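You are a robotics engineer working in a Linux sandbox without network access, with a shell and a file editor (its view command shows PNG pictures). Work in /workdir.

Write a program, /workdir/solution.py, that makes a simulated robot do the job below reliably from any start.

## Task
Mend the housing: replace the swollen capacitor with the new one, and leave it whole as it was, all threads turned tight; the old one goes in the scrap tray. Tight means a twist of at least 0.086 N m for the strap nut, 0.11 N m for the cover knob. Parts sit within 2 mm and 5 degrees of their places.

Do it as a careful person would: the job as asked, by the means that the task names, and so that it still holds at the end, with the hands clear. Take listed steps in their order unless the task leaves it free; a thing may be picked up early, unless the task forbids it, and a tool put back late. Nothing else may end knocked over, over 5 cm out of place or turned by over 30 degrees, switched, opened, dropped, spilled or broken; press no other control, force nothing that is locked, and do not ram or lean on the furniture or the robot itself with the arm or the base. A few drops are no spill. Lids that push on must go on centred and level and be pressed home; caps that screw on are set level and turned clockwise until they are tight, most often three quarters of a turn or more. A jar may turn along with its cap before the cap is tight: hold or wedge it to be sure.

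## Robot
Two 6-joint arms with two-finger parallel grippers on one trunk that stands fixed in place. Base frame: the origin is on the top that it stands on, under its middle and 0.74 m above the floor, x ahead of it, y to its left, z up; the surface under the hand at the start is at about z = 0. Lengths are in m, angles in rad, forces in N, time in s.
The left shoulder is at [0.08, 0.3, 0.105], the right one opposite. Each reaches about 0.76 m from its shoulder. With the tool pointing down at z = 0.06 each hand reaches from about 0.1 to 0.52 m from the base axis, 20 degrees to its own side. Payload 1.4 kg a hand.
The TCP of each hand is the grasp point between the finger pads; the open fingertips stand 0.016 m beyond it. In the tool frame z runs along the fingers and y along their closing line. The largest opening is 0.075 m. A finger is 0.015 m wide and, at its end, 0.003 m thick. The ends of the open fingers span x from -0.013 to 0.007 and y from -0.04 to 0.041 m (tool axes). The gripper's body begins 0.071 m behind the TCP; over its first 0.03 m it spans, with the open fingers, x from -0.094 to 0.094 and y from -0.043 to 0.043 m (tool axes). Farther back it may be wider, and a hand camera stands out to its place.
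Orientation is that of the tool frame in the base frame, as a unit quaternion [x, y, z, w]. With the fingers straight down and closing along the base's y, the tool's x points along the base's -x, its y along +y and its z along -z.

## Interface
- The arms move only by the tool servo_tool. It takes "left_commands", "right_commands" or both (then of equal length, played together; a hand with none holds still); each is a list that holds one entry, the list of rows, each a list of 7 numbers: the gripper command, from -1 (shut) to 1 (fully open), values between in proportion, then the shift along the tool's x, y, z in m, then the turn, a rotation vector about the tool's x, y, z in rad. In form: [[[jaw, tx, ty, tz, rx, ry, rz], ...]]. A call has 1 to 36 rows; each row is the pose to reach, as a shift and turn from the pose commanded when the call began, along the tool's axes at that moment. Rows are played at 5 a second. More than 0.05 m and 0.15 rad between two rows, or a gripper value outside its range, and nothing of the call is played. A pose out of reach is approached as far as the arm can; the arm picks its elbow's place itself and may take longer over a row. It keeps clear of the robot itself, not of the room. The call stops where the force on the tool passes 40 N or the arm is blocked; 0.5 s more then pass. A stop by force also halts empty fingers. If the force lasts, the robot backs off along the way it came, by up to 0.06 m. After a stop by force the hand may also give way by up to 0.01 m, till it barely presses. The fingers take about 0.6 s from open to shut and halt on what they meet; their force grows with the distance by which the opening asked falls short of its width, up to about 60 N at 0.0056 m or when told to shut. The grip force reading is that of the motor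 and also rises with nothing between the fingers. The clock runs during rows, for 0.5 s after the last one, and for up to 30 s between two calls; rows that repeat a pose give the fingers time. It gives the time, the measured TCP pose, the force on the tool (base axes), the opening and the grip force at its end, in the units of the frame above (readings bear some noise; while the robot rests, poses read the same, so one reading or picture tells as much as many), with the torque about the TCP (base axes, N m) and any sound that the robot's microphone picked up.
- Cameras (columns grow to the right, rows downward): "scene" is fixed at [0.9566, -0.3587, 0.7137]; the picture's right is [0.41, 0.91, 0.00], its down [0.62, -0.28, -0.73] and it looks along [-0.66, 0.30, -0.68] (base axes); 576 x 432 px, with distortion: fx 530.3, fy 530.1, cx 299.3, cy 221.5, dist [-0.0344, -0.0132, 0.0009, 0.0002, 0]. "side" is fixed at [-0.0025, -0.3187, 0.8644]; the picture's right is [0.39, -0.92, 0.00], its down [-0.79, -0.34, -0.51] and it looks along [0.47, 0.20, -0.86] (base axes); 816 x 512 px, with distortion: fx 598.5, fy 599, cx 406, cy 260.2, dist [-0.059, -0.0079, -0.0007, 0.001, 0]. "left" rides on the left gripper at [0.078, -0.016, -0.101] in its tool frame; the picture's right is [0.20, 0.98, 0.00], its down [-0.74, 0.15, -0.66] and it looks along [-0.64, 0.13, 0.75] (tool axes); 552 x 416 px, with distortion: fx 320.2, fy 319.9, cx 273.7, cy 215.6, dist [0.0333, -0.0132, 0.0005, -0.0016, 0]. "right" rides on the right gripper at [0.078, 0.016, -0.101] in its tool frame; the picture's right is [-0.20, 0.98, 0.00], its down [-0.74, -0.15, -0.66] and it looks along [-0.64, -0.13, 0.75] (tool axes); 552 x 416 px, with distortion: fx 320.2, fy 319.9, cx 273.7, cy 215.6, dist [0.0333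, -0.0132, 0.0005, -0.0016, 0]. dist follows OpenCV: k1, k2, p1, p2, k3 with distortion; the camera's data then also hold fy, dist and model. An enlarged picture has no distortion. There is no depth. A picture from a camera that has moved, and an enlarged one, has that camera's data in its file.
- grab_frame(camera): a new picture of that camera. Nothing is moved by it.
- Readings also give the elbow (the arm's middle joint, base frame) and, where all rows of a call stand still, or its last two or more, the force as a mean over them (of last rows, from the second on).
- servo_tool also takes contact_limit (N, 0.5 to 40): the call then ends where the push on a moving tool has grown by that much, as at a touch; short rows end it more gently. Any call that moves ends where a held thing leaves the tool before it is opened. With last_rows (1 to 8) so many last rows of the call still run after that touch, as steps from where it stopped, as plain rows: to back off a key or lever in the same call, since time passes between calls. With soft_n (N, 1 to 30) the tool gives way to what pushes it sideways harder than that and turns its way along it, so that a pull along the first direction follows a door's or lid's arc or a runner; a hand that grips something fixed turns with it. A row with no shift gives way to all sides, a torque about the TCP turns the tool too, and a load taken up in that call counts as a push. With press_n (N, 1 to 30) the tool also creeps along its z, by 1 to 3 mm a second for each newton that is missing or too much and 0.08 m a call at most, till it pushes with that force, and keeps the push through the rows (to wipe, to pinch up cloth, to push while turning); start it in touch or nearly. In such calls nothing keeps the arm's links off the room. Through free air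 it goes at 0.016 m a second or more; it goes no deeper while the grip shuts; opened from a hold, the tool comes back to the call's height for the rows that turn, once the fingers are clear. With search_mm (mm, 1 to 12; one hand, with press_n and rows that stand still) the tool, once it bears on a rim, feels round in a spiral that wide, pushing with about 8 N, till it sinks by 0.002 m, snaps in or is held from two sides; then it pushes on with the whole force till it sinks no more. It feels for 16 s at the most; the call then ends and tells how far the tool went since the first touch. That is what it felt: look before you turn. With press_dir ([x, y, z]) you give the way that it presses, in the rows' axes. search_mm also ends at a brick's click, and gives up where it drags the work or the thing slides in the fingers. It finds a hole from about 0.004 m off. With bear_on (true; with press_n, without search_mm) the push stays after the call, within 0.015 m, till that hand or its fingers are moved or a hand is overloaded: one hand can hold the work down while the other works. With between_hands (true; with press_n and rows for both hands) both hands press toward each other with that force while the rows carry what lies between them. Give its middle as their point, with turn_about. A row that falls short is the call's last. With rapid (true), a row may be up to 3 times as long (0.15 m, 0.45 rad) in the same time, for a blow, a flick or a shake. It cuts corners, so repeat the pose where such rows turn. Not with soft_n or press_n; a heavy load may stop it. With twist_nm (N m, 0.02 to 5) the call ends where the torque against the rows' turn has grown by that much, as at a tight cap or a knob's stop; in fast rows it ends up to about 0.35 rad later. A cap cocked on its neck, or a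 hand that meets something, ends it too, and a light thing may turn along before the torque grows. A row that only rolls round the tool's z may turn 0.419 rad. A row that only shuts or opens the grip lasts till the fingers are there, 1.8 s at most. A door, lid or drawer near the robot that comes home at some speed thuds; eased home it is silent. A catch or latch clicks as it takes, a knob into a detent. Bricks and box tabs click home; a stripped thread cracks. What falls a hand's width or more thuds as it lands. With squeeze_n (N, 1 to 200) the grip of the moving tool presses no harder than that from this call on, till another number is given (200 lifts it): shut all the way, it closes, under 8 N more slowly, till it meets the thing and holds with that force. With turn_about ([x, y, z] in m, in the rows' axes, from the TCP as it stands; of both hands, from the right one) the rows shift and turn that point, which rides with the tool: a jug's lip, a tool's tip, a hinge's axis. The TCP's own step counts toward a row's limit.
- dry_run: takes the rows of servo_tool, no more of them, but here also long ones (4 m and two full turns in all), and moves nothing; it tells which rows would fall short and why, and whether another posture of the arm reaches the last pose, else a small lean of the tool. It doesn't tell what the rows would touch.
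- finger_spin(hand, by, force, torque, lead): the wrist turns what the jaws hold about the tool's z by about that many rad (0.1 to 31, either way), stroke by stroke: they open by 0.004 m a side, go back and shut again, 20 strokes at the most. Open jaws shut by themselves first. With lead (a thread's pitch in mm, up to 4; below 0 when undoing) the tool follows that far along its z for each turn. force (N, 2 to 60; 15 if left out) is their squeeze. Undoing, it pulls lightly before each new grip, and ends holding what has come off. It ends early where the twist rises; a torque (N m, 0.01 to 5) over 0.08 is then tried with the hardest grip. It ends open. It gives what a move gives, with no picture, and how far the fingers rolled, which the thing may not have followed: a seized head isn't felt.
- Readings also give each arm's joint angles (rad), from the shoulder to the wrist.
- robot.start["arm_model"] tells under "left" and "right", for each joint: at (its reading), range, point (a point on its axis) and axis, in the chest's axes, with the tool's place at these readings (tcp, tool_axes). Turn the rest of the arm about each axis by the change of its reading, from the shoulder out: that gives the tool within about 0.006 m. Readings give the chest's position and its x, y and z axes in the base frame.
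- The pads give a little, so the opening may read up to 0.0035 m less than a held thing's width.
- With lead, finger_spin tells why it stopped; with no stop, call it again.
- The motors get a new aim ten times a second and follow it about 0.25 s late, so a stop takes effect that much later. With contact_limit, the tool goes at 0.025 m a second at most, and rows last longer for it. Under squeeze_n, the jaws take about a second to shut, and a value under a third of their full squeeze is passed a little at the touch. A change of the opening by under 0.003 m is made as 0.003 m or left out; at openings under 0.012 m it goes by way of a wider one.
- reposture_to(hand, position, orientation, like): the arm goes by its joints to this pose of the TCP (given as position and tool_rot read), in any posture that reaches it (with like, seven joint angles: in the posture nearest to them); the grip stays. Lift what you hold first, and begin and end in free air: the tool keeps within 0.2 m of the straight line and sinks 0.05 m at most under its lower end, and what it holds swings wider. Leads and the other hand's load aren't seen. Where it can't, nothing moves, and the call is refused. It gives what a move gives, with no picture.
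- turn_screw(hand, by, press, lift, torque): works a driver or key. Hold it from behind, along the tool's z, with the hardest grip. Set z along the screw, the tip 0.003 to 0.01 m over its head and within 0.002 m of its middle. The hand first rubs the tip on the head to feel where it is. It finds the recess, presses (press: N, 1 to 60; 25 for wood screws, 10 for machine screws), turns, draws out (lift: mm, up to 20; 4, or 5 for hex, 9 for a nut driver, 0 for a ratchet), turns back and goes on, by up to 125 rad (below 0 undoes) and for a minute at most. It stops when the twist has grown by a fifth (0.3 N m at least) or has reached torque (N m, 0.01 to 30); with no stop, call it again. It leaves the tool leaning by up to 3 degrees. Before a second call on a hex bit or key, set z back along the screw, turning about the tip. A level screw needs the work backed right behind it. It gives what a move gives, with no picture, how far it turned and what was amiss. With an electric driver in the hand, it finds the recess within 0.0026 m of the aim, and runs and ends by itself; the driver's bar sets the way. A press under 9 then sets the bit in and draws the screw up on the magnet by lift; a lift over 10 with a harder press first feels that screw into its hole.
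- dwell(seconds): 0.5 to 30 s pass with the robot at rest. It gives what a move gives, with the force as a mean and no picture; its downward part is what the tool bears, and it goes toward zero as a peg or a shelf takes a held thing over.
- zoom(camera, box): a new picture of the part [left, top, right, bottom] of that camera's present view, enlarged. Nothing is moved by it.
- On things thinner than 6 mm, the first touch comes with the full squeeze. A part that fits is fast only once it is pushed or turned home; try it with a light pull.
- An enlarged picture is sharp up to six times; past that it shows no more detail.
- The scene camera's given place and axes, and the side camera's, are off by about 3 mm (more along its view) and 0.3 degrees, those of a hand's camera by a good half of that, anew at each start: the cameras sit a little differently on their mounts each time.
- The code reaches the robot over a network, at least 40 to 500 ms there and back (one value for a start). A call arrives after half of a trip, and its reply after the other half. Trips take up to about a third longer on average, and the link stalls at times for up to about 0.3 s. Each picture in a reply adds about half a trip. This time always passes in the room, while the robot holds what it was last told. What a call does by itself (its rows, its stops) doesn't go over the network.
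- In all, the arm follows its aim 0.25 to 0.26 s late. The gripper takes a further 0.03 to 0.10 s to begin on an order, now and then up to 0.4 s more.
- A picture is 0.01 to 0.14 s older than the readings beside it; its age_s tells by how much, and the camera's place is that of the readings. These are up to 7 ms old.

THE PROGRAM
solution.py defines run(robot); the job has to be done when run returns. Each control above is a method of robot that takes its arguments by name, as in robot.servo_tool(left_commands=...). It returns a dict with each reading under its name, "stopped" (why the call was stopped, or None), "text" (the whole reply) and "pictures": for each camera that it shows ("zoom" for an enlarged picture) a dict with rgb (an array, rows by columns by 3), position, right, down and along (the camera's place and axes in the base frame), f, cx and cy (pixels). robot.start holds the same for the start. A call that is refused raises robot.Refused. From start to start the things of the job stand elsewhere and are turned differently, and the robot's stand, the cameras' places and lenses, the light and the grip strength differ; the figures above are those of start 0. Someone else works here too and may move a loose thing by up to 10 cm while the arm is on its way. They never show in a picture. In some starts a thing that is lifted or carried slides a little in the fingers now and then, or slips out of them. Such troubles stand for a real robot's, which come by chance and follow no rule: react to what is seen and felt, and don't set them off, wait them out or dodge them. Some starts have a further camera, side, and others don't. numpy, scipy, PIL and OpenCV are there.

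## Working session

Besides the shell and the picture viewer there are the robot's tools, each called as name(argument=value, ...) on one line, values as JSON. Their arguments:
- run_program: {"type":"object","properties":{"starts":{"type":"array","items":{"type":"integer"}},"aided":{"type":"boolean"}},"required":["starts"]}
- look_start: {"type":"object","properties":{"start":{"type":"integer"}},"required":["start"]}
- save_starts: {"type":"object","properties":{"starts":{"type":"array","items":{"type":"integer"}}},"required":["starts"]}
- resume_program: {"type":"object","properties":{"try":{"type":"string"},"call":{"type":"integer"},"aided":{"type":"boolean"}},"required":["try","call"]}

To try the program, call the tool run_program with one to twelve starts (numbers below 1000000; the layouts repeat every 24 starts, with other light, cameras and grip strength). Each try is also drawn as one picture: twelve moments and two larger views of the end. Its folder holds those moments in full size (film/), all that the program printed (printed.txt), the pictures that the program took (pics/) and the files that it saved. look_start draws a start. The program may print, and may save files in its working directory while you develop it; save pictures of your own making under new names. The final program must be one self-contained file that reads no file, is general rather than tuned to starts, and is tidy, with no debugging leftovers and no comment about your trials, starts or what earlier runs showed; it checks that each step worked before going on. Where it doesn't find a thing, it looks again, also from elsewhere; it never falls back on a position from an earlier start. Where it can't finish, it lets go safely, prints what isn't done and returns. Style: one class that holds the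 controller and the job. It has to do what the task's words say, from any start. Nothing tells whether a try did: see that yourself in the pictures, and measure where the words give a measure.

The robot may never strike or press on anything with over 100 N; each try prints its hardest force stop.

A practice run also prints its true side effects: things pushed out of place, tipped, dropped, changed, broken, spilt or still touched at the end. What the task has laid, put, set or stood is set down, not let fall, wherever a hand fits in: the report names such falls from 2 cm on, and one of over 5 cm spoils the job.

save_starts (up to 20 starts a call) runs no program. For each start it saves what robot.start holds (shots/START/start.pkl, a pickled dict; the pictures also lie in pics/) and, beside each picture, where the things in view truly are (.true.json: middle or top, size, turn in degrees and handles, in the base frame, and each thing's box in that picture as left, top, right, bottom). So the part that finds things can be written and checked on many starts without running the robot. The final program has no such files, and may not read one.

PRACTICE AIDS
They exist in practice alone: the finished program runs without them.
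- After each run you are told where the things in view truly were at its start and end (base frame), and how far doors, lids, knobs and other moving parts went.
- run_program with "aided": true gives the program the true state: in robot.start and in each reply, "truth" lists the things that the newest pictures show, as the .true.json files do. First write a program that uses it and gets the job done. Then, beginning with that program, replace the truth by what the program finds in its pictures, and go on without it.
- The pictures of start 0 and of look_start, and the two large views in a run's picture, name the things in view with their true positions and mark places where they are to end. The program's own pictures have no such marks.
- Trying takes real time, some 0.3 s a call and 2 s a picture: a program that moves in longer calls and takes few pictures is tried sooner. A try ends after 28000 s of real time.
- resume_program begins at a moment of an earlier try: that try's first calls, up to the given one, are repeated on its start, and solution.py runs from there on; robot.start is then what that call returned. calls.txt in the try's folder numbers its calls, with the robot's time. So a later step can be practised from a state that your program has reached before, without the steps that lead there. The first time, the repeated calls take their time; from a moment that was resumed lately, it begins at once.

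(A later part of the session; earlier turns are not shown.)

```bash
cd /workdir && cat src/f_plan.py
```

```text
    # -------------------------------------------------------------- planning moves

    def place(self, thing):
        frames = {"table": lambda: np.eye(4), "housing": self.housing, "hand": self.tool}
        return frames[thing.holder]() @ thing.local

    def middle(self, thing):
        return carry(self.place(thing), thing.kind.middle)

    def home(self, thing):
        return self.housing() @ thing.seat

    def solids(self, thing, place=None):
        place = self.place(thing) if place is None else place
        return [(place @ local, size) for local, size in thing.kind.solids]

    def foot(self, arm):
        x, y, _ = arm.points[0] / MM
        return [brick(x, y, 80, 200, 0, 12), drum(x, y, 68, 0, 160)]

    def links(self, arm):
        return [(pose(point), np.array([LINK])) for point in link_points(chain(arm, self.joints(arm))[1])]

    def obstacles(self, ignored=None):
        """All that the working arm has to keep clear of; its own foot comes first."""
        idle = next(arm for arm in self.arms.values() if arm is not self.arm)
        hand = [(self.read_pose(idle) @ place, size) for place, size in (brick(-5, 0, 215, 140, -160, -35), brick(-20, 0, 85, 120, -35, 25))]
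        mast = [(place, size + 0.015) for place, size in MAST]
        things = [thing for thing in self.things.values() if thing.holder != "hand" and thing is not ignored]
        return self.foot(self.arm) + self.foot(idle) + self.links(idle) + hand + mast + [solid for thing in things for solid in self.solids(thing)]

    def hand_points(self, opening):
        return self.arm.skin[:, :3] + self.arm.skin[:, 3:] * EY * opening / 2

    def room(self, q, points, solids):
        """At this posture, how far these points of the hand and the arm's links stay from the solids and from the table."""
        tool, joints, _ = self.true_chain(q)
        points = carry(tool, points)
        return np.array([min(clearance(points, solids), clearance(link_points(joints), solids[2:], LINK + 0.03) - LINK), points[:, 2].min()])

    def access(self, goal, lift, opening, solids, margin, floor=2.5 * MM, elbow=0.0):
        """Whether the hand can come to goal in a straight line from this shift off it, with the elbow bent by at least this much."""
        points, need = self.hand_points(opening), (margin, floor)
        at_goal = carry(goal, points)
        q = self.joints_for(goal) if at_goal[:, 2].min() >= floor and clearance(at_goal, solids, margin) >= margin else None
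        if q is None or q[2] < elbow:
            return False
        path = self.straight(shifted(goal, lift), 0.015, goal, q, 0.03)
        if path is None or any(np.abs(step - posture).max() < 0.2 for step in path for posture in self.barred):
            return False
        return all((self.room(step, points, solids) >= need).all() for step in [q] + path)

    def within_reach(self, goal):
        """The goal, drawn in by the few millimetres that bring it and the way to it within the arm's reach."""
        options = (shifted(goal, -step * level(self.outward(goal[:3, 3]))) for step in np.arange(0, 0.011, 0.002))
        return next((option for option in options if self.straight(option, margin=0.02)), goal)

    def steepest(self, point, roll=0.0):
        """The most upright pose in which the hand comfortably reaches a point, or None."""
        out = self.outward(point)
        goals = (tool_down(point, out + roll, lean, out) for lean in np.arange(0, 1.5, 0.1))
        return next((goal for goal in goals if self.joints_for(goal, margin=0.06) is not None), None)

    def detours(self, q):
        """Postures that lie above this one or nearer to the arm's base."""
        tool = self.true_chain(q)[0]
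        point, out = tool[:3, 3], self.outward(tool[:3, 3])
        roll, base, radius = np.clip(wrap(facing(tool) - out), -1.8, 1.8), self.arm.points[0] * (1, 1, 0), self.reach(point)
        places = [(radius, point[2] + 0.05, roll), (min(radius, 0.5), 0.16, roll), (min(radius, 0.45), 0.23, roll), (0.25, 0.2, roll),
                  (0.3, 0.3, roll), (0.28, 0.42, roll), (0.15, 0.17, roll), (0.15, 0.17, np.copysign(1.5, roll)), (0.14, 0.24, 0)]
        goals = [self.steepest(base + distance * level(out) + height * EZ, turn) for distance, height, turn in places]
        goals += [shifted(tool, shift) for shift in (0.03 * EZ, 0.08 * EZ, 0.03 * EZ - 0.06 * level(out))]
        postures = [self.joints_for(goal) for goal in goals if goal is not None]
        return [posture for posture in postures if posture is not None]

    def route(self, goal, margin):
        """Joint readings along a way to this pose that keeps this margin from everything, or None."""
        start, end, solids, points = self.joints(), self.joints_for(goal, margin=0.01), self.obstacles(), self.hand_points(self.gap())
        if end is None:
            return None
        if self.held:
            points = np.vstack([points, carry(self.held.local, self.held.kind.skin)])
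        ends = [(self.true_chain(q)[0][:3, 3], self.room(q, points, solids) - MM) for q in (start, end)]

        def free(q):
            tip = self.true_chain(q)[0][:3, 3]
            need = np.min([room + 0.25 * max(0, np.linalg.norm(tip - at) - 0.035) for at, room in ends] + [(margin, 0.025)], axis=0)
            return (self.room(q, points, solids) >= need).all()

        @cache
        def clear(a, b):
            return all(map(free, np.linspace(nodes[a], nodes[b], 3 * len(self.sweep(nodes[a], nodes[b])) + 1)[1:]))

        nodes = np.array([start, end])
        if not clear(0, 1):
            nodes = np.array([start, end, *filter(free, self.detours(start) + self.detours(end))])
        lengths = np.linalg.norm((nodes[:, None] - nodes) * (1, 1, 1, 1, 1, 0.5), axis=2) + 0.05
        while (before := dijkstra(lengths, indices=0, return_predecessors=True)[1])[1] >= 0:
            legs = [(before[1], 1)]
            while legs[0][0]:
                legs.insert(0, (before[legs[0][0]], legs[0][0]))
            blocked = next((leg for leg in legs if not clear(*leg)), None)
            if blocked is None:
                return [q for a, b in legs for q in self.sweep(nodes[a], nodes[b]) + [nodes[b]]][:-1]
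            lengths[blocked] = np.inf
        return None

    def travel(self, goal):
        if self.approach([goal]) is None:
            raise Mishap("there is no clear way for the arm")

    def approach(self, goals, off=None):
        """Go to the first of these poses to which there is a clear way, or to the shift off(pose) from it; gives that pose or None."""
        for margin, options in zip((0.016, 0.007), tee(islice(goals, 8))):
            for goal in options:
                path = self.route(shifted(goal, off(goal)) if off else goal, margin)
                if path is not None:
                    self.play(path)
                    return goal
        return None

    def unscreened(self, goal, point, solids):
        """Whether the hand's camera, in this pose, has a clear view of a point past these solids."""
        return clearance(np.linspace(point, carry(goal, self.arm.mount[:3, 3]), 14)[2:], solids) > 0.012

    def vantages(self, point, distance, rolls=ROLLS):
        """Poses from which the hand's camera looks down on a point from beyond the fingertips, the best first."""
        out, solids, options = self.outward(point), self.obstacles(), []
        for roll in rolls:
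            for lean in np.arange(0.0, 1.3, 0.12):
                goal = tool_down(point, out + roll, lean, out) @ pose((max(-0.005, 0.4 * distance - 0.06), 0, -distance))
                if self.access(goal, CENTRE, WIDE, solids, 0.02) and carry(goal, self.hand_points(WIDE))[:, 2].min() > 0.035:
                    steepness = unit((goal @ self.arm.mount)[:3, 3] - point)[2]
                    options.append((steepness - 0.06 * abs(roll) + 0.4 * self.unscreened(goal, point, solids), goal))
                    break
        return [goal for _, goal in sorted(options, key=lambda option: -option[0])]

    def depth_within(self, region):
        """For each cell of the table, how far it lies inside a region of cells."""
        return cv2.distanceTransform(region.reshape(int(len(region) ** 0.5), -1).astype(np.uint8), cv2.DIST_L2, 5).ravel() * 0.005

    def workspace(self):
        """The cells of the table from which the hand can take things: in its reach, and not behind the mast."""
        base, span = self.arm.points[0] * (1, 1, 0), self.reach(self.cells)
        rays = self.cells - base
        nearest = base + (rays @ -base / (span ** 2 + 1e-9)).clip(0, 1)[:, None] * rays
        return (np.linalg.norm(nearest, axis=1) > 0.1) & (self.reach(self.cells * (1, -1, 1)) > 0.12) & (span > 0.1) & (span < 0.57)

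    def spots(self, thing, near):
        """Bare places on the table where this thing can be left, the handiest first."""
        room = self.depth_within(self.bare)
        radius, span = np.linalg.norm(thing.kind.size[:2]) / 2 if thing.kind.period else thing.kind.size[0] / 2, self.reach(self.cells)
        usable = (room > radius + 0.012) & (span > 0.15) & (span < 0.5)
        points, room, span = self.cells[usable], room[usable], span[usable]
        for solid in self.obstacles(thing) + [solid for name, (_, solids) in self.reserved.items() if name != thing.name for solid in solids]:
            room = np.min([room] + [distances(points + height * EZ, solid) for height in (0.002, 0.02, 0.07)], axis=0)
        room -= radius
        scores = 2 * room.clip(max=0.045) - np.linalg.norm(points - near * (1, 1, 0), axis=1) - 2 * (np.abs(span - 0.3) - 0.06).clip(0)
        scores += 1.5 * self.depth_within(self.workspace())[usable].clip(max=0.1)
        return points[peaks(points, np.where(room > 0.014, scores, -np.inf), 0.03, -np.inf, 40)] if len(points) else points

    def landings(self, thing, grip, up, spots, opening, margin=0.008):
        """Poses in which the hand can leave a thing that it holds at grip on these spots, with its own direction up pointing up."""
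        solids, hand = self.obstacles(thing), raising(up) @ grip[:3, :3]
        keep_clear = [points for name, (points, _) in self.reserved.items() if name != thing.name and len(points)]
        for spot in spots:
            for roll in np.r_[ROLLS, 2.05, -2.05]:
                turn = rot(EZ * (self.outward(spot) + roll - facing(hand))) @ raising(up)
                place = resting(thing.kind, turn, spot)
                if any(clearance(points, self.solids(thing, place)) < 0.012 for points in keep_clear):
                    break
                goal = place @ grip
                if self.access(goal, self.backing(goal), opening, solids, margin, 0):
                    yield goal

    def standings(self, thing, grip, spots, opening, margin=0.008):
        """Poses in which the hand can leave a thing so that it stands, leaning it as little as keeps the hand off the table."""
        for tilt in thing.kind.tilts:
            up = unit(EZ - np.tan(tilt) * unit(grip[:3, 2] * (1, 1, 0)))
            if -grip[:3, 2] @ up > np.cos(50 * DEG) and (carry(grip, self.hand_points(opening)) @ up).min() > (thing.kind.skin @ up).min():
                yield from self.landings(thing, grip, up, spots, opening, margin)

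    def backing(self, goal):
        """The shift by which the hand draws back from a thing on the table."""
        return 0.042 * unit(EZ - 0.6 * goal[:3, 2])

    def holds(self, thing, place, leans=None):
        """Poses in which the hand holds an upright thing as it has to for fitting it."""
        point = carry(place, thing.kind.hold * EZ)
        yaws = heading(place[:3, 1]) + np.array([0, np.pi]) if thing.kind.period else self.outward(point) + ROLLS
        return (tip_at(point, yaw, lean) for lean in leans or thing.kind.leans for yaw in yaws)

    def fits_seat(self, thing, goal, margin=0.2 * MM):
        """Whether the hand can bring the thing to its seat, or take it from there, in this pose."""
        kind = thing.kind
        return self.access(goal, (max(kind.entry + 0.008, HOVER) + kind.rest) * EZ, kind.opening, self.obstacles(thing), margin)

    def turning_range(self, thing):
        """The lean, and the first and last yaw, of the longest stroke round a thread that has room to spare at both its ends."""
        point = carry(self.home(thing), thing.kind.hold * EZ)
        yaws, best = self.outward(point) + np.linspace(-1.85, 1.85, 21), (0.5, None)
        for rank, lean in enumerate(thing.kind.leans):
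            first = None
            for yaw in yaws:
                if self.fits_seat(thing, tip_at(point, yaw, lean), 3.5 * MM):
                    first = yaw if first is None else first
                    best = max(best, (yaw - first - 0.3 * rank, (lean, first, yaw)), key=lambda entry: entry[0])
                elif not self.fits_seat(thing, tip_at(point, yaw, lean)):
                    first = None
            if best[0] > 3.4 - 0.3 * rank:
                break
        if best[1] is None:
            raise Unfinished(f"the hand has no room to turn the {thing.name}")
        return best[1]

    def pinches(self, thing):
        """The lines along which the fingers may close on a thing as it lies: point, direction and width."""
        place, kind = self.place(thing), thing.kind
        waist, middle, down = carry(place, kind.hold * EZ if place[2, 2] > 0.8 else kind.waist), self.middle(thing), -place[:3, 2]
        around = [level(self.outward(middle) + turn) for turn in np.arange(8) * np.pi / 4]
        if kind is STRAP and down[2] > 0.8:
            return [(carry(place, 0.002 * EZ), place[:3, 1], kind.size[1])]
        if kind.period:
            lines = zip((waist, waist, middle), place[:3, :3].T, (kind.width, kind.solids[-1][1][1], kind.size[2]))
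            return [line for line in lines if abs(line[1][2]) < 0.5]
        if kind is COVER and down[2] > 0.8:
            return [(carry(place, 0.008 * EZ) + 0.061 * unit(axis - axis @ down * down), axis, 0.004) for axis in around]
        if abs(down[2]) > 0.8:
            return [(waist, axis, kind.width) for axis in around[:4]]
        return [(waist, unit(np.cross(EZ, down)), kind.width), (middle, down, kind.size[2])][:1 if kind is COVER else 2]

    def rough_grips(self, thing):
        """Ways to pick up a thing as it lies: pose, width and opening, with those first that let the hand stand it up."""
        down, options = -self.place(thing)[:3, 2], []
        skews, leans = np.array([0, 8, -8, 16, -16, 23, -23, 30, -30]) * DEG, np.array([0, 10, 20, 28, 34, 40, 45, 49, 51, 53, 56, 58]) * DEG
        if down[2] > 0.8:
            skews, leans = skews[:1], np.r_[leans, -leans[4:7]]
        for (point, axis, width), side, skew, lean in product(self.pinches(thing), (1, -1), skews, leans):
            yaw = heading(axis) + side * np.pi / 2 + skew
            hand = rot(-level(yaw) * side * np.arcsin(axis[2]) / 2) @ tool_down(CENTRE, yaw, lean)[:3, :3]
            slant = np.arccos(np.clip(hand[:, 2] @ down, -1, 1))
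            cost = abs(slant - 39 * DEG) if slant < 42 * DEG else 0.5 + 0.3 * lean + 0.3 * (level(yaw) @ down < -0.7)
            cost = {1: abs(slant - (170 if thing.kind is STRAP else 134) * DEG), -1: abs(lean - 0.2)}.get(int(down[2] / 0.8), cost) + 2 * abs(skew)
            for rise, short in product((0.003, 0.006, 0.009), (0.0, 0.007)):
                goal = pose(point + rise * EZ - short * level(yaw) - 0.009 * hand[:, 2], hand)
                options.append((cost + 30 * rise + 80 * short, goal, width, min(WIDE, width + 0.016 + 0.025 * abs(skew))))
        return [option[1:] for option in sorted(options, key=lambda option: option[0])]
```

```bash
cd /workdir && cat src/b_vision.py | sed -n 1,331p
```

```text
# ------------------------------------------------------------------ pictures

def make_view(picture):
    """A picture without distortion, with its camera's pose and lens."""
    rgb = picture["rgb"]
    focal = np.array([picture["f"], picture.get("fy", picture["f"])], float)
    centre = np.array([picture["cx"], picture["cy"]], float)
    if picture.get("dist") is not None:
        lens = np.array([[focal[0], 0, centre[0]], [0, focal[1], centre[1]], [0, 0, 1]])
        maps = cv2.initUndistortRectifyMap(lens, np.asarray(picture["dist"], float), None, lens, rgb.shape[1::-1], cv2.CV_32FC1)
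        rgb = cv2.remap(rgb, *maps, cv2.INTER_LINEAR, borderMode=cv2.BORDER_REPLICATE)
    axes = Rotation.from_matrix(np.array([picture["right"], picture["down"], picture["along"]]).T).as_matrix()
    image = cv2.GaussianBlur(np.log(rgb.astype(np.float32) + 16), (0, 0), 0.9)
    return SimpleNamespace(rgb=rgb, image=image, focal=focal, centre=centre, size=np.array(rgb.shape[1::-1]),
                           pose=pose(picture["position"], axes), blind=np.zeros(rgb.shape[:2], np.uint8))


def project(view, points):
    local = carry(inverse(view.pose), points)
    return local[..., :2] / np.maximum(local[..., 2:], 1e-4) * view.focal + view.centre


def back_project(view, pixels, height):
    """Where the rays through these pixels meet a level plane."""
    flat = (np.asarray(pixels, float) - view.centre) / view.focal
    rays = np.concatenate([flat, np.ones_like(flat[..., :1])], -1) @ view.pose[:3, :3].T
    return view.pose[:3, 3] + rays * ((height - view.pose[2, 3]) / np.minimum(rays[..., 2:], -1e-3))


def sample(image, pixels, method=cv2.INTER_LINEAR):
    grid = np.clip(pixels, -1e4, 1e4).astype(np.float32).reshape(len(pixels), -1, 2)
    values = [cv2.remap(image, grid[k:k + 30000], None, method, borderMode=cv2.BORDER_REPLICATE) for k in range(0, len(grid), 30000)]
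    return np.concatenate(values).reshape(pixels.shape[:-1] + image.shape[2:])


def in_sight(view, pixels, margin=4):
    inside = np.all((pixels > margin) & (pixels < view.size - 1 - margin), axis=-1)
    return inside & (sample(view.blind, pixels, cv2.INTER_NEAREST) == 0)


def paint(view, mask, points, grow=0):
    """Mark the convex outline of these points in a mask of the view."""
    hull = cv2.convexHull(np.clip(project(view, points), -2e4, 2e4).round().astype(np.int32))
    cv2.fillConvexPoly(mask, hull, 1)
    if grow >= 1:
        cv2.polylines(mask, [hull], True, 1, int(2 * grow))


# An outline is an array of rows: point, tangent, outward direction, polarity (1: brighter outside, 0: either).

def edge(start, end, outward, polarity=0, spacing=1.5 * MM):
    start, end = np.asarray(start, float), np.asarray(end, float)
    count = max(2, int(np.linalg.norm(end - start) / spacing + 0.37))
    points = start + (end - start) * (np.arange(count)[:, None] + 0.5) / count
    return np.c_[points, np.tile(np.r_[unit(end - start), unit(outward), polarity], (count, 1))]


def ring(centre, radius, eye, count, polarity=0, side="all", rounding=0.0):
    """A level circle: all of it, its 'near' or 'far' half, or the 'brow' of a rounded upper edge."""
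    angles = (np.arange(count) + 0.5) / count * 2 * np.pi
    out = np.c_[np.cos(angles), np.sin(angles), 0 * angles]
    along = np.cross(EZ, out)
    points = np.asarray(centre, float) + radius * out
    sight = unit(eye - points)
    toward = (sight * out).sum(1)
    if side == "brow":
        out = unit(np.cross(along, sight))
        points = points + rounding * out
    keep = {"all": toward > -2, "near": toward > 0.04, "far": toward < -0.04, "brow": toward < 0.0}[side]
    return np.c_[points, along, out, np.full(count, polarity)][keep]


def flanks(centre, radius, low, high, eye, polarity=0, spacing=1.5 * MM):
    """The two sides of an upright cylinder."""
    offset = eye[:2] - centre[:2]
    if np.linalg.norm(offset) < 1.05 * radius:
        return np.zeros((0, 10))
    spread = np.arccos(radius / np.linalg.norm(offset))
    sides = [level(heading(offset) + sign * spread) for sign in (1, -1)]
    foot = np.r_[centre[:2], 0]
    return np.vstack([edge(foot + radius * out + low * EZ, foot + radius * out + high * EZ, out, polarity, spacing) for out in sides])


def barrel(radius, low, high, eye, count, rounding=0.0, spacing=MM):
    """An upright cylinder whose upper edge may be rounded."""
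    parts = [flanks(np.zeros(3), radius, low + 0.5 * MM, high - rounding - 0.5 * MM, eye, 0, spacing)]
    for height, up, soft in ((low, -1, 0.0), (high, 1, rounding)):
        rim = ring(EZ * (height - up * soft), radius - soft, eye, count)
        sight = unit(eye - rim[:, :3])
        side, end = (sight * rim[:, 6:9]).sum(1) > 0, up * sight[:, 2] > 0
        out = unit(np.cross(rim[:, 3:6], sight))
        rim[:, 6:9] = out * np.where((out * (rim[:, 6:9] + up * EZ)).sum(1) < 0, -1, 1)[:, None]
        rim[:, :3] += soft * rim[:, 6:9]
        parts.append(rim[side != end if soft else side | end])
    return np.vstack(parts)


def oblong(centre, length, width, corner, spacing=MM):
    """The straight sides of a level rectangle, short of its corners."""
    sides = [(sign * across * breadth / 2, along * (span / 2 - corner))
             for along, across, span, breadth in ((EX, EY, length, width), (EY, EX, width, length)) for sign in (1, -1)]
    return np.vstack([edge(centre + out - reach, centre + out + reach, out, 0, spacing) for out, reach in sides])


def block(place, size, eye, polarity=0, rounding=0.0, creases=False, spacing=1.5 * MM):
    """The contour of a box with rounded edges, centred at place; with creases, also the edges between seen faces."""
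    half, local = np.asarray(size) / 2, carry(inverse(place), eye)
    parts = [np.zeros((0, 10))]
    for along in range(3):
        for signs in ((1, 1), (1, -1), (-1, 1), (-1, -1)):
            faces = np.delete(np.eye(3), along, 0) * np.array(signs)[:, None]
            middle, reach = faces.sum(0) * (half - rounding), np.eye(3)[along] * (half[along] - rounding - 0.5 * MM)
            seen = faces @ (local - middle) > 0
            if seen.sum() == 1:
                out = unit(np.cross(reach, local - middle))
                out *= np.sign(out @ faces.sum(0))
                parts.append(edge(middle + rounding * out - reach, middle + rounding * out + reach, out, polarity, spacing))
            elif seen.all() and creases:
                out = unit(faces.sum(0))
                parts.append(edge(middle + rounding * out - reach, middle + rounding * out + reach, faces[0] - faces[1], 0, spacing))
    return placed(place, np.vstack(parts))


def placed(place, outline):
    return np.c_[carry(place, outline[:, :3]), outline[:, 3:6] @ place[:3, :3].T, outline[:, 6:9] @ place[:3, :3].T, outline[:, 9]]


def unhidden(outline, eye, cylinders=(), boxes=()):
    """The part of an outline that no upright cylinder (x, y, radius, low, high) or box (place, size) hides."""
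    points = outline[:, :3]
    rays = eye - points + 1e-9
    seen = np.ones(len(points), bool)
    for x, y, radius, low, high in cylinders:
        limits = np.sort((np.array([low, high]) - points[:, 2:]) / rays[:, 2:], axis=1).clip(0, 1)
        flat = points[:, :2] - (x, y)
        nearest = np.clip(-(flat * rays[:, :2]).sum(1) / (rays[:, :2] ** 2).sum(1), limits[:, 0], limits[:, 1])
        seen &= (limits[:, 1] <= limits[:, 0]) | (np.linalg.norm(flat + nearest[:, None] * rays[:, :2], axis=1) > radius)
    for place, size in boxes:
        local, turned = carry(inverse(place), points), rays @ place[:3, :3]
        limits = np.sort([(sign * np.asarray(size) / 2 - local) / turned for sign in (-1, 1)], axis=0)
        seen &= limits[0].max(1).clip(0, 1) >= limits[1].min(1).clip(0, 1)
    return outline[seen]


def trace(view, shape, place):
    """The visible points of a shape at this place, their pixels, their normals in the picture and polarities."""
    outline = shape(carry(inverse(place), view.pose[:3, 3]))
    points = carry(place, outline[:, :3])
    pixels = project(view, points)
    along = project(view, points + 1e-4 * outline[:, 3:6] @ place[:3, :3].T) - pixels
    out = project(view, points + 1e-4 * outline[:, 6:9] @ place[:3, :3].T) - pixels
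    normals = unit(along[:, ::-1] * (1, -1))
    normals *= np.where((normals * out).sum(1) < 0, -1, 1)[:, None]
    seen = in_sight(view, pixels) if len(pixels) else np.zeros(0, bool)
    return points[seen], pixels[seen], normals[seen], outline[seen, 9]


def edge_strength(slopes, polarity):
    """How clear an edge these colour slopes make, from 0 to 1."""
    size = np.sqrt((slopes ** 2).mean(-1))
    size = np.where(polarity * slopes.mean(-1) < 0, 0, size)
    return size / (size + 0.05)


def measure_edges(view, shape, place, reach):
    """For each point of the shape, how far the nearest clear edge lies (m), and how a nudge of the shape changes that."""
    points, pixels, normals, polarity = trace(view, shape, place)
    if len(points) < 3:
        return np.zeros((0, 6)), np.zeros(0), np.zeros(0), np.zeros(0)
    local = carry(inverse(view.pose), points)
    grain = local[:, 2] / view.focal[0]
    steps = np.arange(-1, 1.001, 1 / np.ceil(max(2.5, reach / np.median(grain)) * 1.5))
    span = np.maximum(2.5, reach / grain)
    line = pixels[:, None] + (steps * span[:, None])[..., None] * normals[:, None]
    sideways = normals[:, None, ::-1] * (1, -1)
    profile = sum(sample(view.image, line + k * sideways, cv2.INTER_CUBIC) for k in (-2, -0.7, 0.7, 2)) / 4
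    spacing = span * (steps[1] - steps[0])
    strength = edge_strength(np.gradient(profile, axis=1) / spacing[:, None, None], polarity[:, None])
    left, middle, right = strength[:, :-2], strength[:, 1:-1], strength[:, 2:]
    crests = np.where((middle >= left) & (middle > right), middle * (1 - 0.4 * steps[1:-1] ** 2), 0)
    rows, best = np.arange(len(points)), crests.argmax(1)
    left, middle, right = left[rows, best], middle[rows, best], right[rows, best]
    fine = np.clip(0.5 * (left - right) / np.minimum(left - 2 * middle + right, -1e-9), -0.5, 0.5)
    gaps = (steps[best + 1] * span + fine * spacing) * grain
    rates = np.c_[normals, -(normals * local[:, :2]).sum(1) / local[:, 2]] @ view.pose[:3, :3].T
    rates = np.c_[rates, np.cross(points - place[:3, 3], rates)]
    return rates, gaps, np.clip((crests[rows, best] - 0.15) / 0.3, 0, 1), grain


def fit_shape(views, shape, place, spread, reaches, prior=None):
    """Refine a shape's place by the edges in these views; spread is the doubt about each of its six freedoms."""
    prior = place if prior is None else prior
    stiffness = np.diag(1 / np.square(spread))
    information, support, count = np.zeros((6, 6)), 0.0, 0
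    for reach in reaches:
        rates, gaps, clarity, grain = map(np.concatenate, zip(*(measure_edges(view, shape, place, reach) for view in views)))
        count = len(gaps)
        if count < 6:
            break
        noise = np.hypot(np.hypot(0.4 * grain, 0.08 * MM), reach / 12)
        step = np.zeros(6)
        for tolerance in (8, 4, 2.5, 2, 2):
            agreement = 1 / (1 + ((gaps - rates @ step) / (tolerance * noise)) ** 2) ** 2
            weighted = rates.T * (clarity * agreement / noise ** 2) / 4
            information = weighted @ rates
            step = np.linalg.solve(information + stiffness, weighted @ gaps + stiffness @ difference(prior, place))
        place = nudged(place, step)
        support = (clarity * (np.abs(gaps - rates @ step) < 3 * noise)).mean()
    return SimpleNamespace(place=place, information=information, support=support, count=count)


def shift_scores(view, shape, place, shifts, blur=1.0):
    """How well the shape's outline meets edges when it is moved in the picture by each of these pixel shifts."""
    _, pixels, normals, polarity = trace(view, shape, place)
    if len(pixels) < 6:
        return np.zeros(len(shifts))
    cache = view.__dict__.setdefault("slopes", {})
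    if blur not in cache:
        soft = cv2.GaussianBlur(view.image, (0, 0), blur)
        cache[blur] = [cv2.Sobel(soft, cv2.CV_32F, dx, 1 - dx) * np.float32(np.hypot(1, blur) / 8) for dx in (1, 0)]
    moved = pixels[:, None] + shifts
    slopes = sum(sample(part, moved) * normals[:, k, None, None].astype(np.float32) for k, part in enumerate(cache[blur]))
    return edge_strength(slopes, polarity[:, None]).sum(0) / (len(pixels) + 10)


def slide_shape(view, shape, place, reach, count=12):
    """Slide a shape across the line of sight to where its outline meets the most edges; gives place and score."""
    grain = carry(inverse(view.pose), place[:3, 3])[2] / view.focal[0]
    steps = np.linspace(-1, 1, 2 * count + 1) * reach / grain
    shifts = np.stack(np.meshgrid(steps, steps), -1).reshape(-1, 2)
    scores = shift_scores(view, shape, place, shifts, max(1.0, round(0.5 * (steps[1] - steps[0]))))
    return shifted(place, view.pose[:3, :2] @ shifts[scores.argmax()] * grain), scores.max()


def track(view, shape, place, reach, spread):
    """The best fit of a shape that lies within reach of this place."""
    reaches = np.array([2.5, 1.5, 1, 0.7]) * MM
    starts = [place] + [slide_shape(view, shape, place, share * reach)[0] for share in (1, 0.5)]
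    return max((fit_shape([view], shape, start, spread, reaches, place) for start in starts), key=lambda fit: fit.support)


def seek(view, shape, place, reach, spread, reaches):
    """The best fit of a large shape that lies within reach of this place, and may be somewhat nearer or farther than it."""
    count = round(reach / 0.016)
    starts = (slide_shape(view, shape, shifted(place, 0.008 * step * view.pose[:3, 2]), reach)[0] for step in range(-count, count + 1))
    return max((fit_shape([view], shape, start, spread, reaches) for start in starts), key=lambda fit: fit.support)


def recognise(view, shape, places, reach, spread, reaches, most=6):
    """The best fit of a shape that lies about as in one of these places; no more than most of them are tried in full."""
    slid = sorted((slide_shape(view, shape, place, reach, 8) + (place[2, 3],) for place in places), key=lambda entry: -entry[1])
    fits = []
    for place, _, height in slid[:most]:
        place = pose(back_project(view, project(view, place[:3, 3]), height), place[:3, :3])
        fits.append(fit_shape([view], shape, place, spread, reaches))
        if len(fits) >= 6 and max(fit.support for fit in fits) > 0.9:
            break
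    return max(fits, key=lambda fit: fit.count * (fit.support - 0.6) if fit.support > 0.6 else fit.support - 0.6)


def scan(view, shape, place, reach):
    """The best fit of a large round thing that stands anywhere within reach of this place."""
    places = [shifted(place, point) for point in lattice(CENTRE, reach, 0.04)]
    return recognise(view, shape, places, 0.03, np.r_[0.02, 0.02, 0.003, 1e-3, 1e-3, 1e-3], np.array([8, 5, 3, 2, 1.5]) * MM)


# Ranges of log(red / green), log(blue / green) and log brightness, all relative to the table's wood.
WOOD = np.array([0.11, -0.25])
COLOURS = {"wood": ((-0.045, 0.07), (-0.1, 0.07), (-0.38, 0.6)), "board": ((0.015, 0.1), (-0.13, -0.01), (-0.7, 0.1)),
           "brown": ((0.1, 0.35), (-0.27, 0.06), (-1.4, 0.1)), "brass": ((-0.2, 0.5), (-3, -0.28), (-3, 1)),
           "red": ((0.38, 3), (-0.7, 0.3), (-3, 1)), "blue": ((-3, -0.1), (0.3, 3), (-3, 1)),
           "soot": ((-0.2, 0.35), (-0.3, 0.3), (-3, -0.8))}


def tint(view, colour):
    """Which pixels have this colour."""
    if not hasattr(view, "tones"):
        tones = np.dstack([view.image[..., ::2] - view.image[..., 1:2], view.image.mean(-1)])
        wood = tones[(np.abs(tones[..., :2] - WOOD) < (0.08, 0.1)).all(-1) & (tones[..., 2] > 4.3)]
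        wood = wood[wood[:, 2] >= np.percentile(wood[:, 2], 40)] if len(wood) > 5000 else np.array([[*WOOD, 5.1]])
        view.tones = tones - np.median(wood, axis=0)
    low, high = np.array(COLOURS[colour]).T
    return ((view.tones > low) & (view.tones < high)).all(-1).astype(np.float32)


def spot_values(view, values, points, offsets):
    """The values at these offsets (m) across the line of sight from each point; 0 where they are not seen."""
    depth = carry(inverse(view.pose), points)[:, 2].clip(0.01)
    pixels = project(view, points)[:, None] + offsets * (view.focal[0] / depth)[:, None, None]
    seen = in_sight(view, pixels, 1) & (depth > 0.05)[:, None]
    return sample(values, pixels) * seen


def blob_scores(view, colour, points, inner, outer):
    """How well a patch of this colour, between the two radii in size, fits round each point."""
    circle = np.array([level(angle)[:2] for angle in np.arange(12) * np.pi / 6])
    offsets = np.vstack([circle[::2] * 0.45 * inner, circle * inner, circle * outer])
    values = cv2.blur(tint(view, colour), (3, 3)) - 0.15
    return spot_values(view, values, points, offsets) @ np.r_[[1 / 18] * 18, [-1 / 12] * 12]


def peaks(points, scores, apart, least, count):
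    """The indices of the best scores whose points lie this far apart."""
    scores, found = scores.copy(), []
    while len(found) < count and scores.max() > least:
        found.append(scores.argmax())
        scores[np.linalg.norm(points[:, :2] - points[found[-1], :2], axis=1) < apart] = -np.inf
    return found


def lattice(centre, reach, step):
    steps = np.arange(-reach, reach + step / 2, step)
    return np.stack(np.meshgrid(steps + centre[0], steps + centre[1], [0.0], indexing="ij"), -1).reshape(-1, 3)


def pattern_scores(view, marks, weights, points, yaws):
    """How well a pattern of dark and light marks fits the view, at each of these points and turns."""
    if not hasattr(view, "ink"):
        grey = view.image.mean(-1)
        paper = cv2.morphologyEx(grey, cv2.MORPH_CLOSE, np.ones((71, 71), np.uint8))
        view.ink = cv2.GaussianBlur(np.where(paper > np.percentile(grey, 90) - 0.7, ((paper - grey) / 0.8).clip(0, 1), 0.4) - 0.4, (0, 0), 2)
        view.ink = (view.ink * (view.blind == 0)).astype(np.float32)
    to_camera = inverse(view.pose)
    origins = carry(to_camera, points).astype(np.float32)
    scores = []
    for yaw in yaws:
        local = origins[:, None] + (marks @ (to_camera[:3, :3] @ rot(EZ * yaw)).T).astype(np.float32)
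        pixels = local[..., :2] / local[..., 2:].clip(1e-3) * view.focal.astype(np.float32) + view.centre.astype(np.float32)
        scores.append(cv2.remap(view.ink, pixels.clip(-1e4, 1e4), None, cv2.INTER_LINEAR) @ weights)
    return np.array(scores).T
```

```bash
cd /workdir && cat tmp/ed.py; echo ----; cat tmp/b.sh; echo ----; cat tmp/c.py; echo ----; cat tmp/s.py; echo ----; cat tmp/w.py; echo ----; cat dev/off.py; echo ---; cat tmp/ck.py; ls -d tries/058* runs/058* 2>/dev/null | head -20; ls
```

```text
def sub(f,a,b,n=1):
    f='/workdir/src/'+[x for x in __import__('os').listdir('/workdir/src') if x.startswith(f)][0] if '/' not in f else f
    s=open(f).read(); assert s.count(a)>=1,(f,a); assert n==0 or s.count(a)==1,('many',f,a); open(f,'w').write(s.replace(a,b))
def redef(f,name,text):
    """replace a method or function"""
    import re
    f='/workdir/src/'+[x for x in __import__('os').listdir('/workdir/src') if x.startswith(f)][0]
    s=open(f).read(); m=re.search(r'^( *)def %s\(.*?(?=^\1(?:def |# ---)|^[^ \n]|\Z)'%name,s[0:],re.S|re.M) if 0 else None
    L=s.split('\n'); i=[k for k,l in enumerate(L) if l.lstrip().startswith('def %s('%name) and len(l)-len(l.lstrip())<=4]; assert len(i)==1,(name,i); i=i[0]; ind=len(L[i])-len(L[i].lstrip()); k=i+1
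    while k<len(L) and (not L[k].strip() or len(L[k])-len(L[k].lstrip())>ind): k+=1
    while not L[k-1].strip(): k-=1
    new=text.strip('\n').split('\n') if text.strip() else []
    if not new:
        while k<len(L)-1 and not L[k].strip(): k+=1
    open(f,'w').write('\n'.join(L[:i]+new+L[k:]))
----
cd /workdir; for d in runs/$1_start*; do echo "-- ${d#runs/} $(tail -1 $d/trace.txt) mis>60: $(grep -o "mis [0-9]*" $d/trace.txt | awk '$2>60{printf $2" "}') press: $(grep -c 'hang_on' $d/trace.txt)/$(grep -c 'plug_in' $d/trace.txt)/$(grep -c 'rests$' $d/trace.txt)/$(grep -c ' close$' $d/trace.txt) grasps $(grep -c ' grasp ' $d/trace.txt)"; grep -E '!!|DROP' $d/trace.txt | cut -c1-150; done
----
exec(open('/workdir/dev/off.py').read()); np.set_printoptions(precision=1)
d=load(sys.argv[1],False)
for c in d.calls:
    if int(sys.argv[2])<=c['n']<=int(sys.argv[3]):
        r=c["rd"]; h=c["side"]; T=inverse(c['housing'])@c['tool'] if len(sys.argv)<5 else c['tool']
        print(c['n'],'t%.1f'%r['t'],'n%d'%len(c['rows']),'j%.2f'%c['rows'][-1][0],np.array(c['rows'][-1][1:4])*1e3,'tip',carry(T,[0,0,.012])*1e3,'F',np.array(r[h+'_wrist_force']),'Tz %.2f'%r[h+'_wrist_torque'][2],'g%.1f'%(r[h+'_finger_gap']*1e3),'L',c['lead']*1e3,''.join(k[0] for k in c['o']))
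----
exec(open('/workdir/dev/off.py').read())
ims=[]; r=None
for k in sys.argv[3:]:
    if '_start' in k: r=glob.glob(f'/workdir/runs/{k}')[0]; tag=k.split('start')[1]; continue
    f=glob.glob(f'{r}/v{int(k):03d}.jpg' if k.isdigit() else f'{r}/{k}')
    if not f: print('none',k); continue
    im=cv2.imread(f[0])[...,::-1]; ims.append(label(cv2.resize(im,(552,int(552*im.shape[0]/im.shape[1])),interpolation=cv2.INTER_AREA),tag+':'+k))
mont(ims,int(sys.argv[1]),scale=float(sys.argv[2]))
----
exec(open('/workdir/dev/off.py').read())
ims=[]
for k in sys.argv[3:]:
    if '_start' in k: d=load(k,False); tag=k.split('start')[1]; continue
    ims.append(label(unpack(d.views[int(k)]).rgb,tag+':'+k))
mont(ims,int(sys.argv[1]),scale=float(sys.argv[2]))
----
"""offline helpers: exec(open('dev/off.py').read())"""
import sys,pickle,glob,json,time
exec(''.join(open(f).read() for f in sorted(glob.glob('/workdir/src/[a-d]_*.py'))))
np.set_printoptions(precision=2, suppress=True, linewidth=170)
def toolof(rd,h): return pose(rd[h+'_position'],Rotation.from_quat(rd[h+'_tool_rot']).as_matrix())
def blindfingers(v,M,gap,grow=0.002):
    for s in finger_solids(gap):
        P=carry(M,s); L=carry(inverse(v.pose),P)
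        paint(v,v.blind,P,grow*v.focal[0]/0.13)
def draw(v,shape=None,place=None,s=2,col=(0,255,0),im=None,blind=True):
    if im is None:
        im=v.rgb.copy()
        if blind: im[v.blind>0]=(im[v.blind>0]*0.7+[40,0,40]).astype(np.uint8)
        im=cv2.resize(im,None,fx=s,fy=s,interpolation=cv2.INTER_CUBIC)
    if shape is not None:
        for u in trace(v,shape,place)[1]: cv2.circle(im,tuple(np.round(((u+.5)*s-.5)*16).astype(int)),14,col,-1,cv2.LINE_AA,4)
    return im
def mont(ims,n,f='/workdir/tmp/a.png',scale=1):
    h=max(i.shape[0] for i in ims); w=max(i.shape[1] for i in ims)
    M=np.zeros((h*((len(ims)+n-1)//n),w*n,3),np.uint8)
    for k,i in enumerate(ims): M[k//n*h:k//n*h+i.shape[0],k%n*w:k%n*w+i.shape[1]]=i
    if scale!=1: M=cv2.resize(M,None,fx=scale,fy=scale,interpolation=cv2.INTER_AREA)
    cv2.imwrite(f,M[...,::-1])
def tune(items,shape,PD,keys,spread,its=4,reach=.0008,sd=1.0):
    """items: list of [view,place]; refines PD and the places"""
    P0=dict(PD)
    for it in range(its):
        n=len(keys); A=np.eye(n)/sd**2; b=np.array([P0[k]-PD[k] for k in keys])/sd**2; back=[]; allg=[]
        for v,pl in items:
            rates,gaps,cl,gr=measure_edges(v,shape,pl,reach); X0=trace(v,shape,pl)[0]; D=[]
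            H=np.zeros((n+6,n+6)); r=np.zeros(n+6)
            for k in keys:
                PD[k]+=1e-5; X1=trace(v,shape,pl)[0]; PD[k]-=1e-5
                if len(X1)!=len(X0) or len(gaps)==0: break
                D.append(((X1-X0)*rates[:,:3]).sum(1)/1e-5)
            else:
                no=np.hypot(.4*gr,.0001); Jm=np.c_[np.array(D).T,rates]; w=cl/(1+(gaps/no/2)**2)**2/no**2/4
                H=Jm.T@(Jm*w[:,None]); r=Jm.T@(gaps*w); allg.append(gaps[cl>.5])
            H[n:,n:]+=np.diag(1/np.square(spread)); Hi=np.linalg.inv(H[n:,n:]); K=H[:n,n:]@Hi
            A+=H[:n,:n]-K@H[n:,:n]; b+=r[:n]-K@r[n:]; back.append((Hi,H[n:,:n],r[n:]))
        d=np.linalg.solve(A,b)
        for k,x in zip(keys,d): PD[k]+=x
        for item,(Hi,B,r) in zip(items,back): item[1]=nudged(item[1],Hi@(r-B@d))
        print('median gap %.3f'%(np.median(np.abs(np.concatenate(allg)))*1000),{k:round(float(PD[k]),2) for k in keys})
    print('sd',dict(zip(keys,np.sqrt(np.diag(np.linalg.inv(A))).round(2).tolist())))
def load(run):
    d=pickle.load(open(glob.glob(f'/workdir/runs/{run}/log.pkl')[0],'rb')); V=[]
    for x in d['views']:
        v=SimpleNamespace(**x); v.image=cv2.GaussianBlur(np.log(v.rgb.astype(np.float32)+16),(0,0),0.9); V.append(v)
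    d['views']=V; return SimpleNamespace(**d)
def label(im,t):
    im=np.ascontiguousarray(im).copy(); cv2.putText(im,str(t),(4,18),0,0.6,(0,255,255),2); return im
def truths(k):
    T={}
    for f in glob.glob(f'/workdir/shots/{k}/pics/*.true.json'):
        for t in json.load(open(f))['things']: T[t['name']]=t
    return T
KINDS={k:globals()[k] for k in 'HOUSING TRAY BOARD LEAFLET COVER KNOB NUT STRAP CAPACITOR SWOLLEN'.split()}
class Un(pickle.Unpickler):
    def persistent_load(s,k): return KINDS[k]
def load(run,images=True):
    d=Un(open(glob.glob(f'/workdir/runs/{run}/log.pkl')[0],'rb')).load(); V={}
    for x in d['views']:
        v=SimpleNamespace(**x); V[v.n]=v
        if images: v.image=cv2.GaussianBlur(np.log(v.rgb.astype(np.float32)+16),(0,0),0.9)
    d['views']=V; return SimpleNamespace(**d)
def load(run,images=True):
    f=open(glob.glob(f'/workdir/runs/{run}/log.pkl')[0],'rb'); d=SimpleNamespace(views={},calls=[],sights=[])
    while True:
        try: k,x=Un(f).load()
        except Exception: break
        if k=='call': d.calls.append(x)
        elif k=='sight': d.sights.append(SimpleNamespace(**x))
        else: v=d.views[x['n']]=SimpleNamespace(**x); v.packed=True; images and unpack(v)
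    return d
def unpack(v):
    if v.packed: v.rgb=cv2.imdecode(v.rgb,-1); v.blind=cv2.imdecode(v.blind,-1); v.image=cv2.GaussianBlur(np.log(v.rgb.astype(np.float32)+16),(0,0),0.9); v.packed=False
    return v
def items(name,fns=None,runs='*'):
    out=[]
    for f in sorted(glob.glob(f'/workdir/tmp/items/{name}_{runs}.pkl')):
        for d in pickle.load(open(f,'rb')):
            if fns and d['fn'] not in fns: continue
            d=SimpleNamespace(**d); v=d.view=SimpleNamespace(**d.view); v.rgb=cv2.imdecode(v.rgb,-1); v.blind=cv2.imdecode(v.blind,-1)
            v.image=cv2.GaussianBlur(np.log(v.rgb.astype(np.float32)+16),(0,0),0.9)
            if d.fn=='sight_held': v.pose=v.tool@v.mount; d.prior=v.tool@d.prior; d.after=v.tool@d.after
            d.id=d.run[-2:]+':'+str(v.n); out.append(d)
    return out
def crop(d,r,size=640,place=None):
    v=d.view; P=d.after if place is None else place; u=project(v,P[:3,3]); h=int(r*v.focal[0]/np.linalg.norm(P[:3,3]-v.pose[:3,3])); return u,h
---
exec(open('/workdir/dev/fake.py').read().split("if __name__")[0])
import gzip
def job(run,n):
    d=Un(gzip.open(f'/workdir/runs/{run}/{n}.ck','rb')).load(); j=Job.__new__(Job); d.pop('start'); vars(j).update(dict(barred=[],sounds='',leeway=.033),**d)
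    [vars(t).setdefault('fallen',False) for t in j.things.values()]
    for a in j.arms.values(): a.skin=hand_skin(a.mount)
    j.cells=lattice((0.15, 0), 0.7, 0.005); vars(j).setdefault('beyond',j.bare&False); return j
runs/058_start140
runs/058_start143
runs/058_start151
runs/058_start152
runs/058_start153
runs/058_start154
runs/058_start157
runs/058_start158
runs/058_start159
runs/058_start160
runs/058_start161
runs/058_start162
__pycache__
dev
mk.sh
pics
runs
shots
solution.py
src
start0
tmp
```

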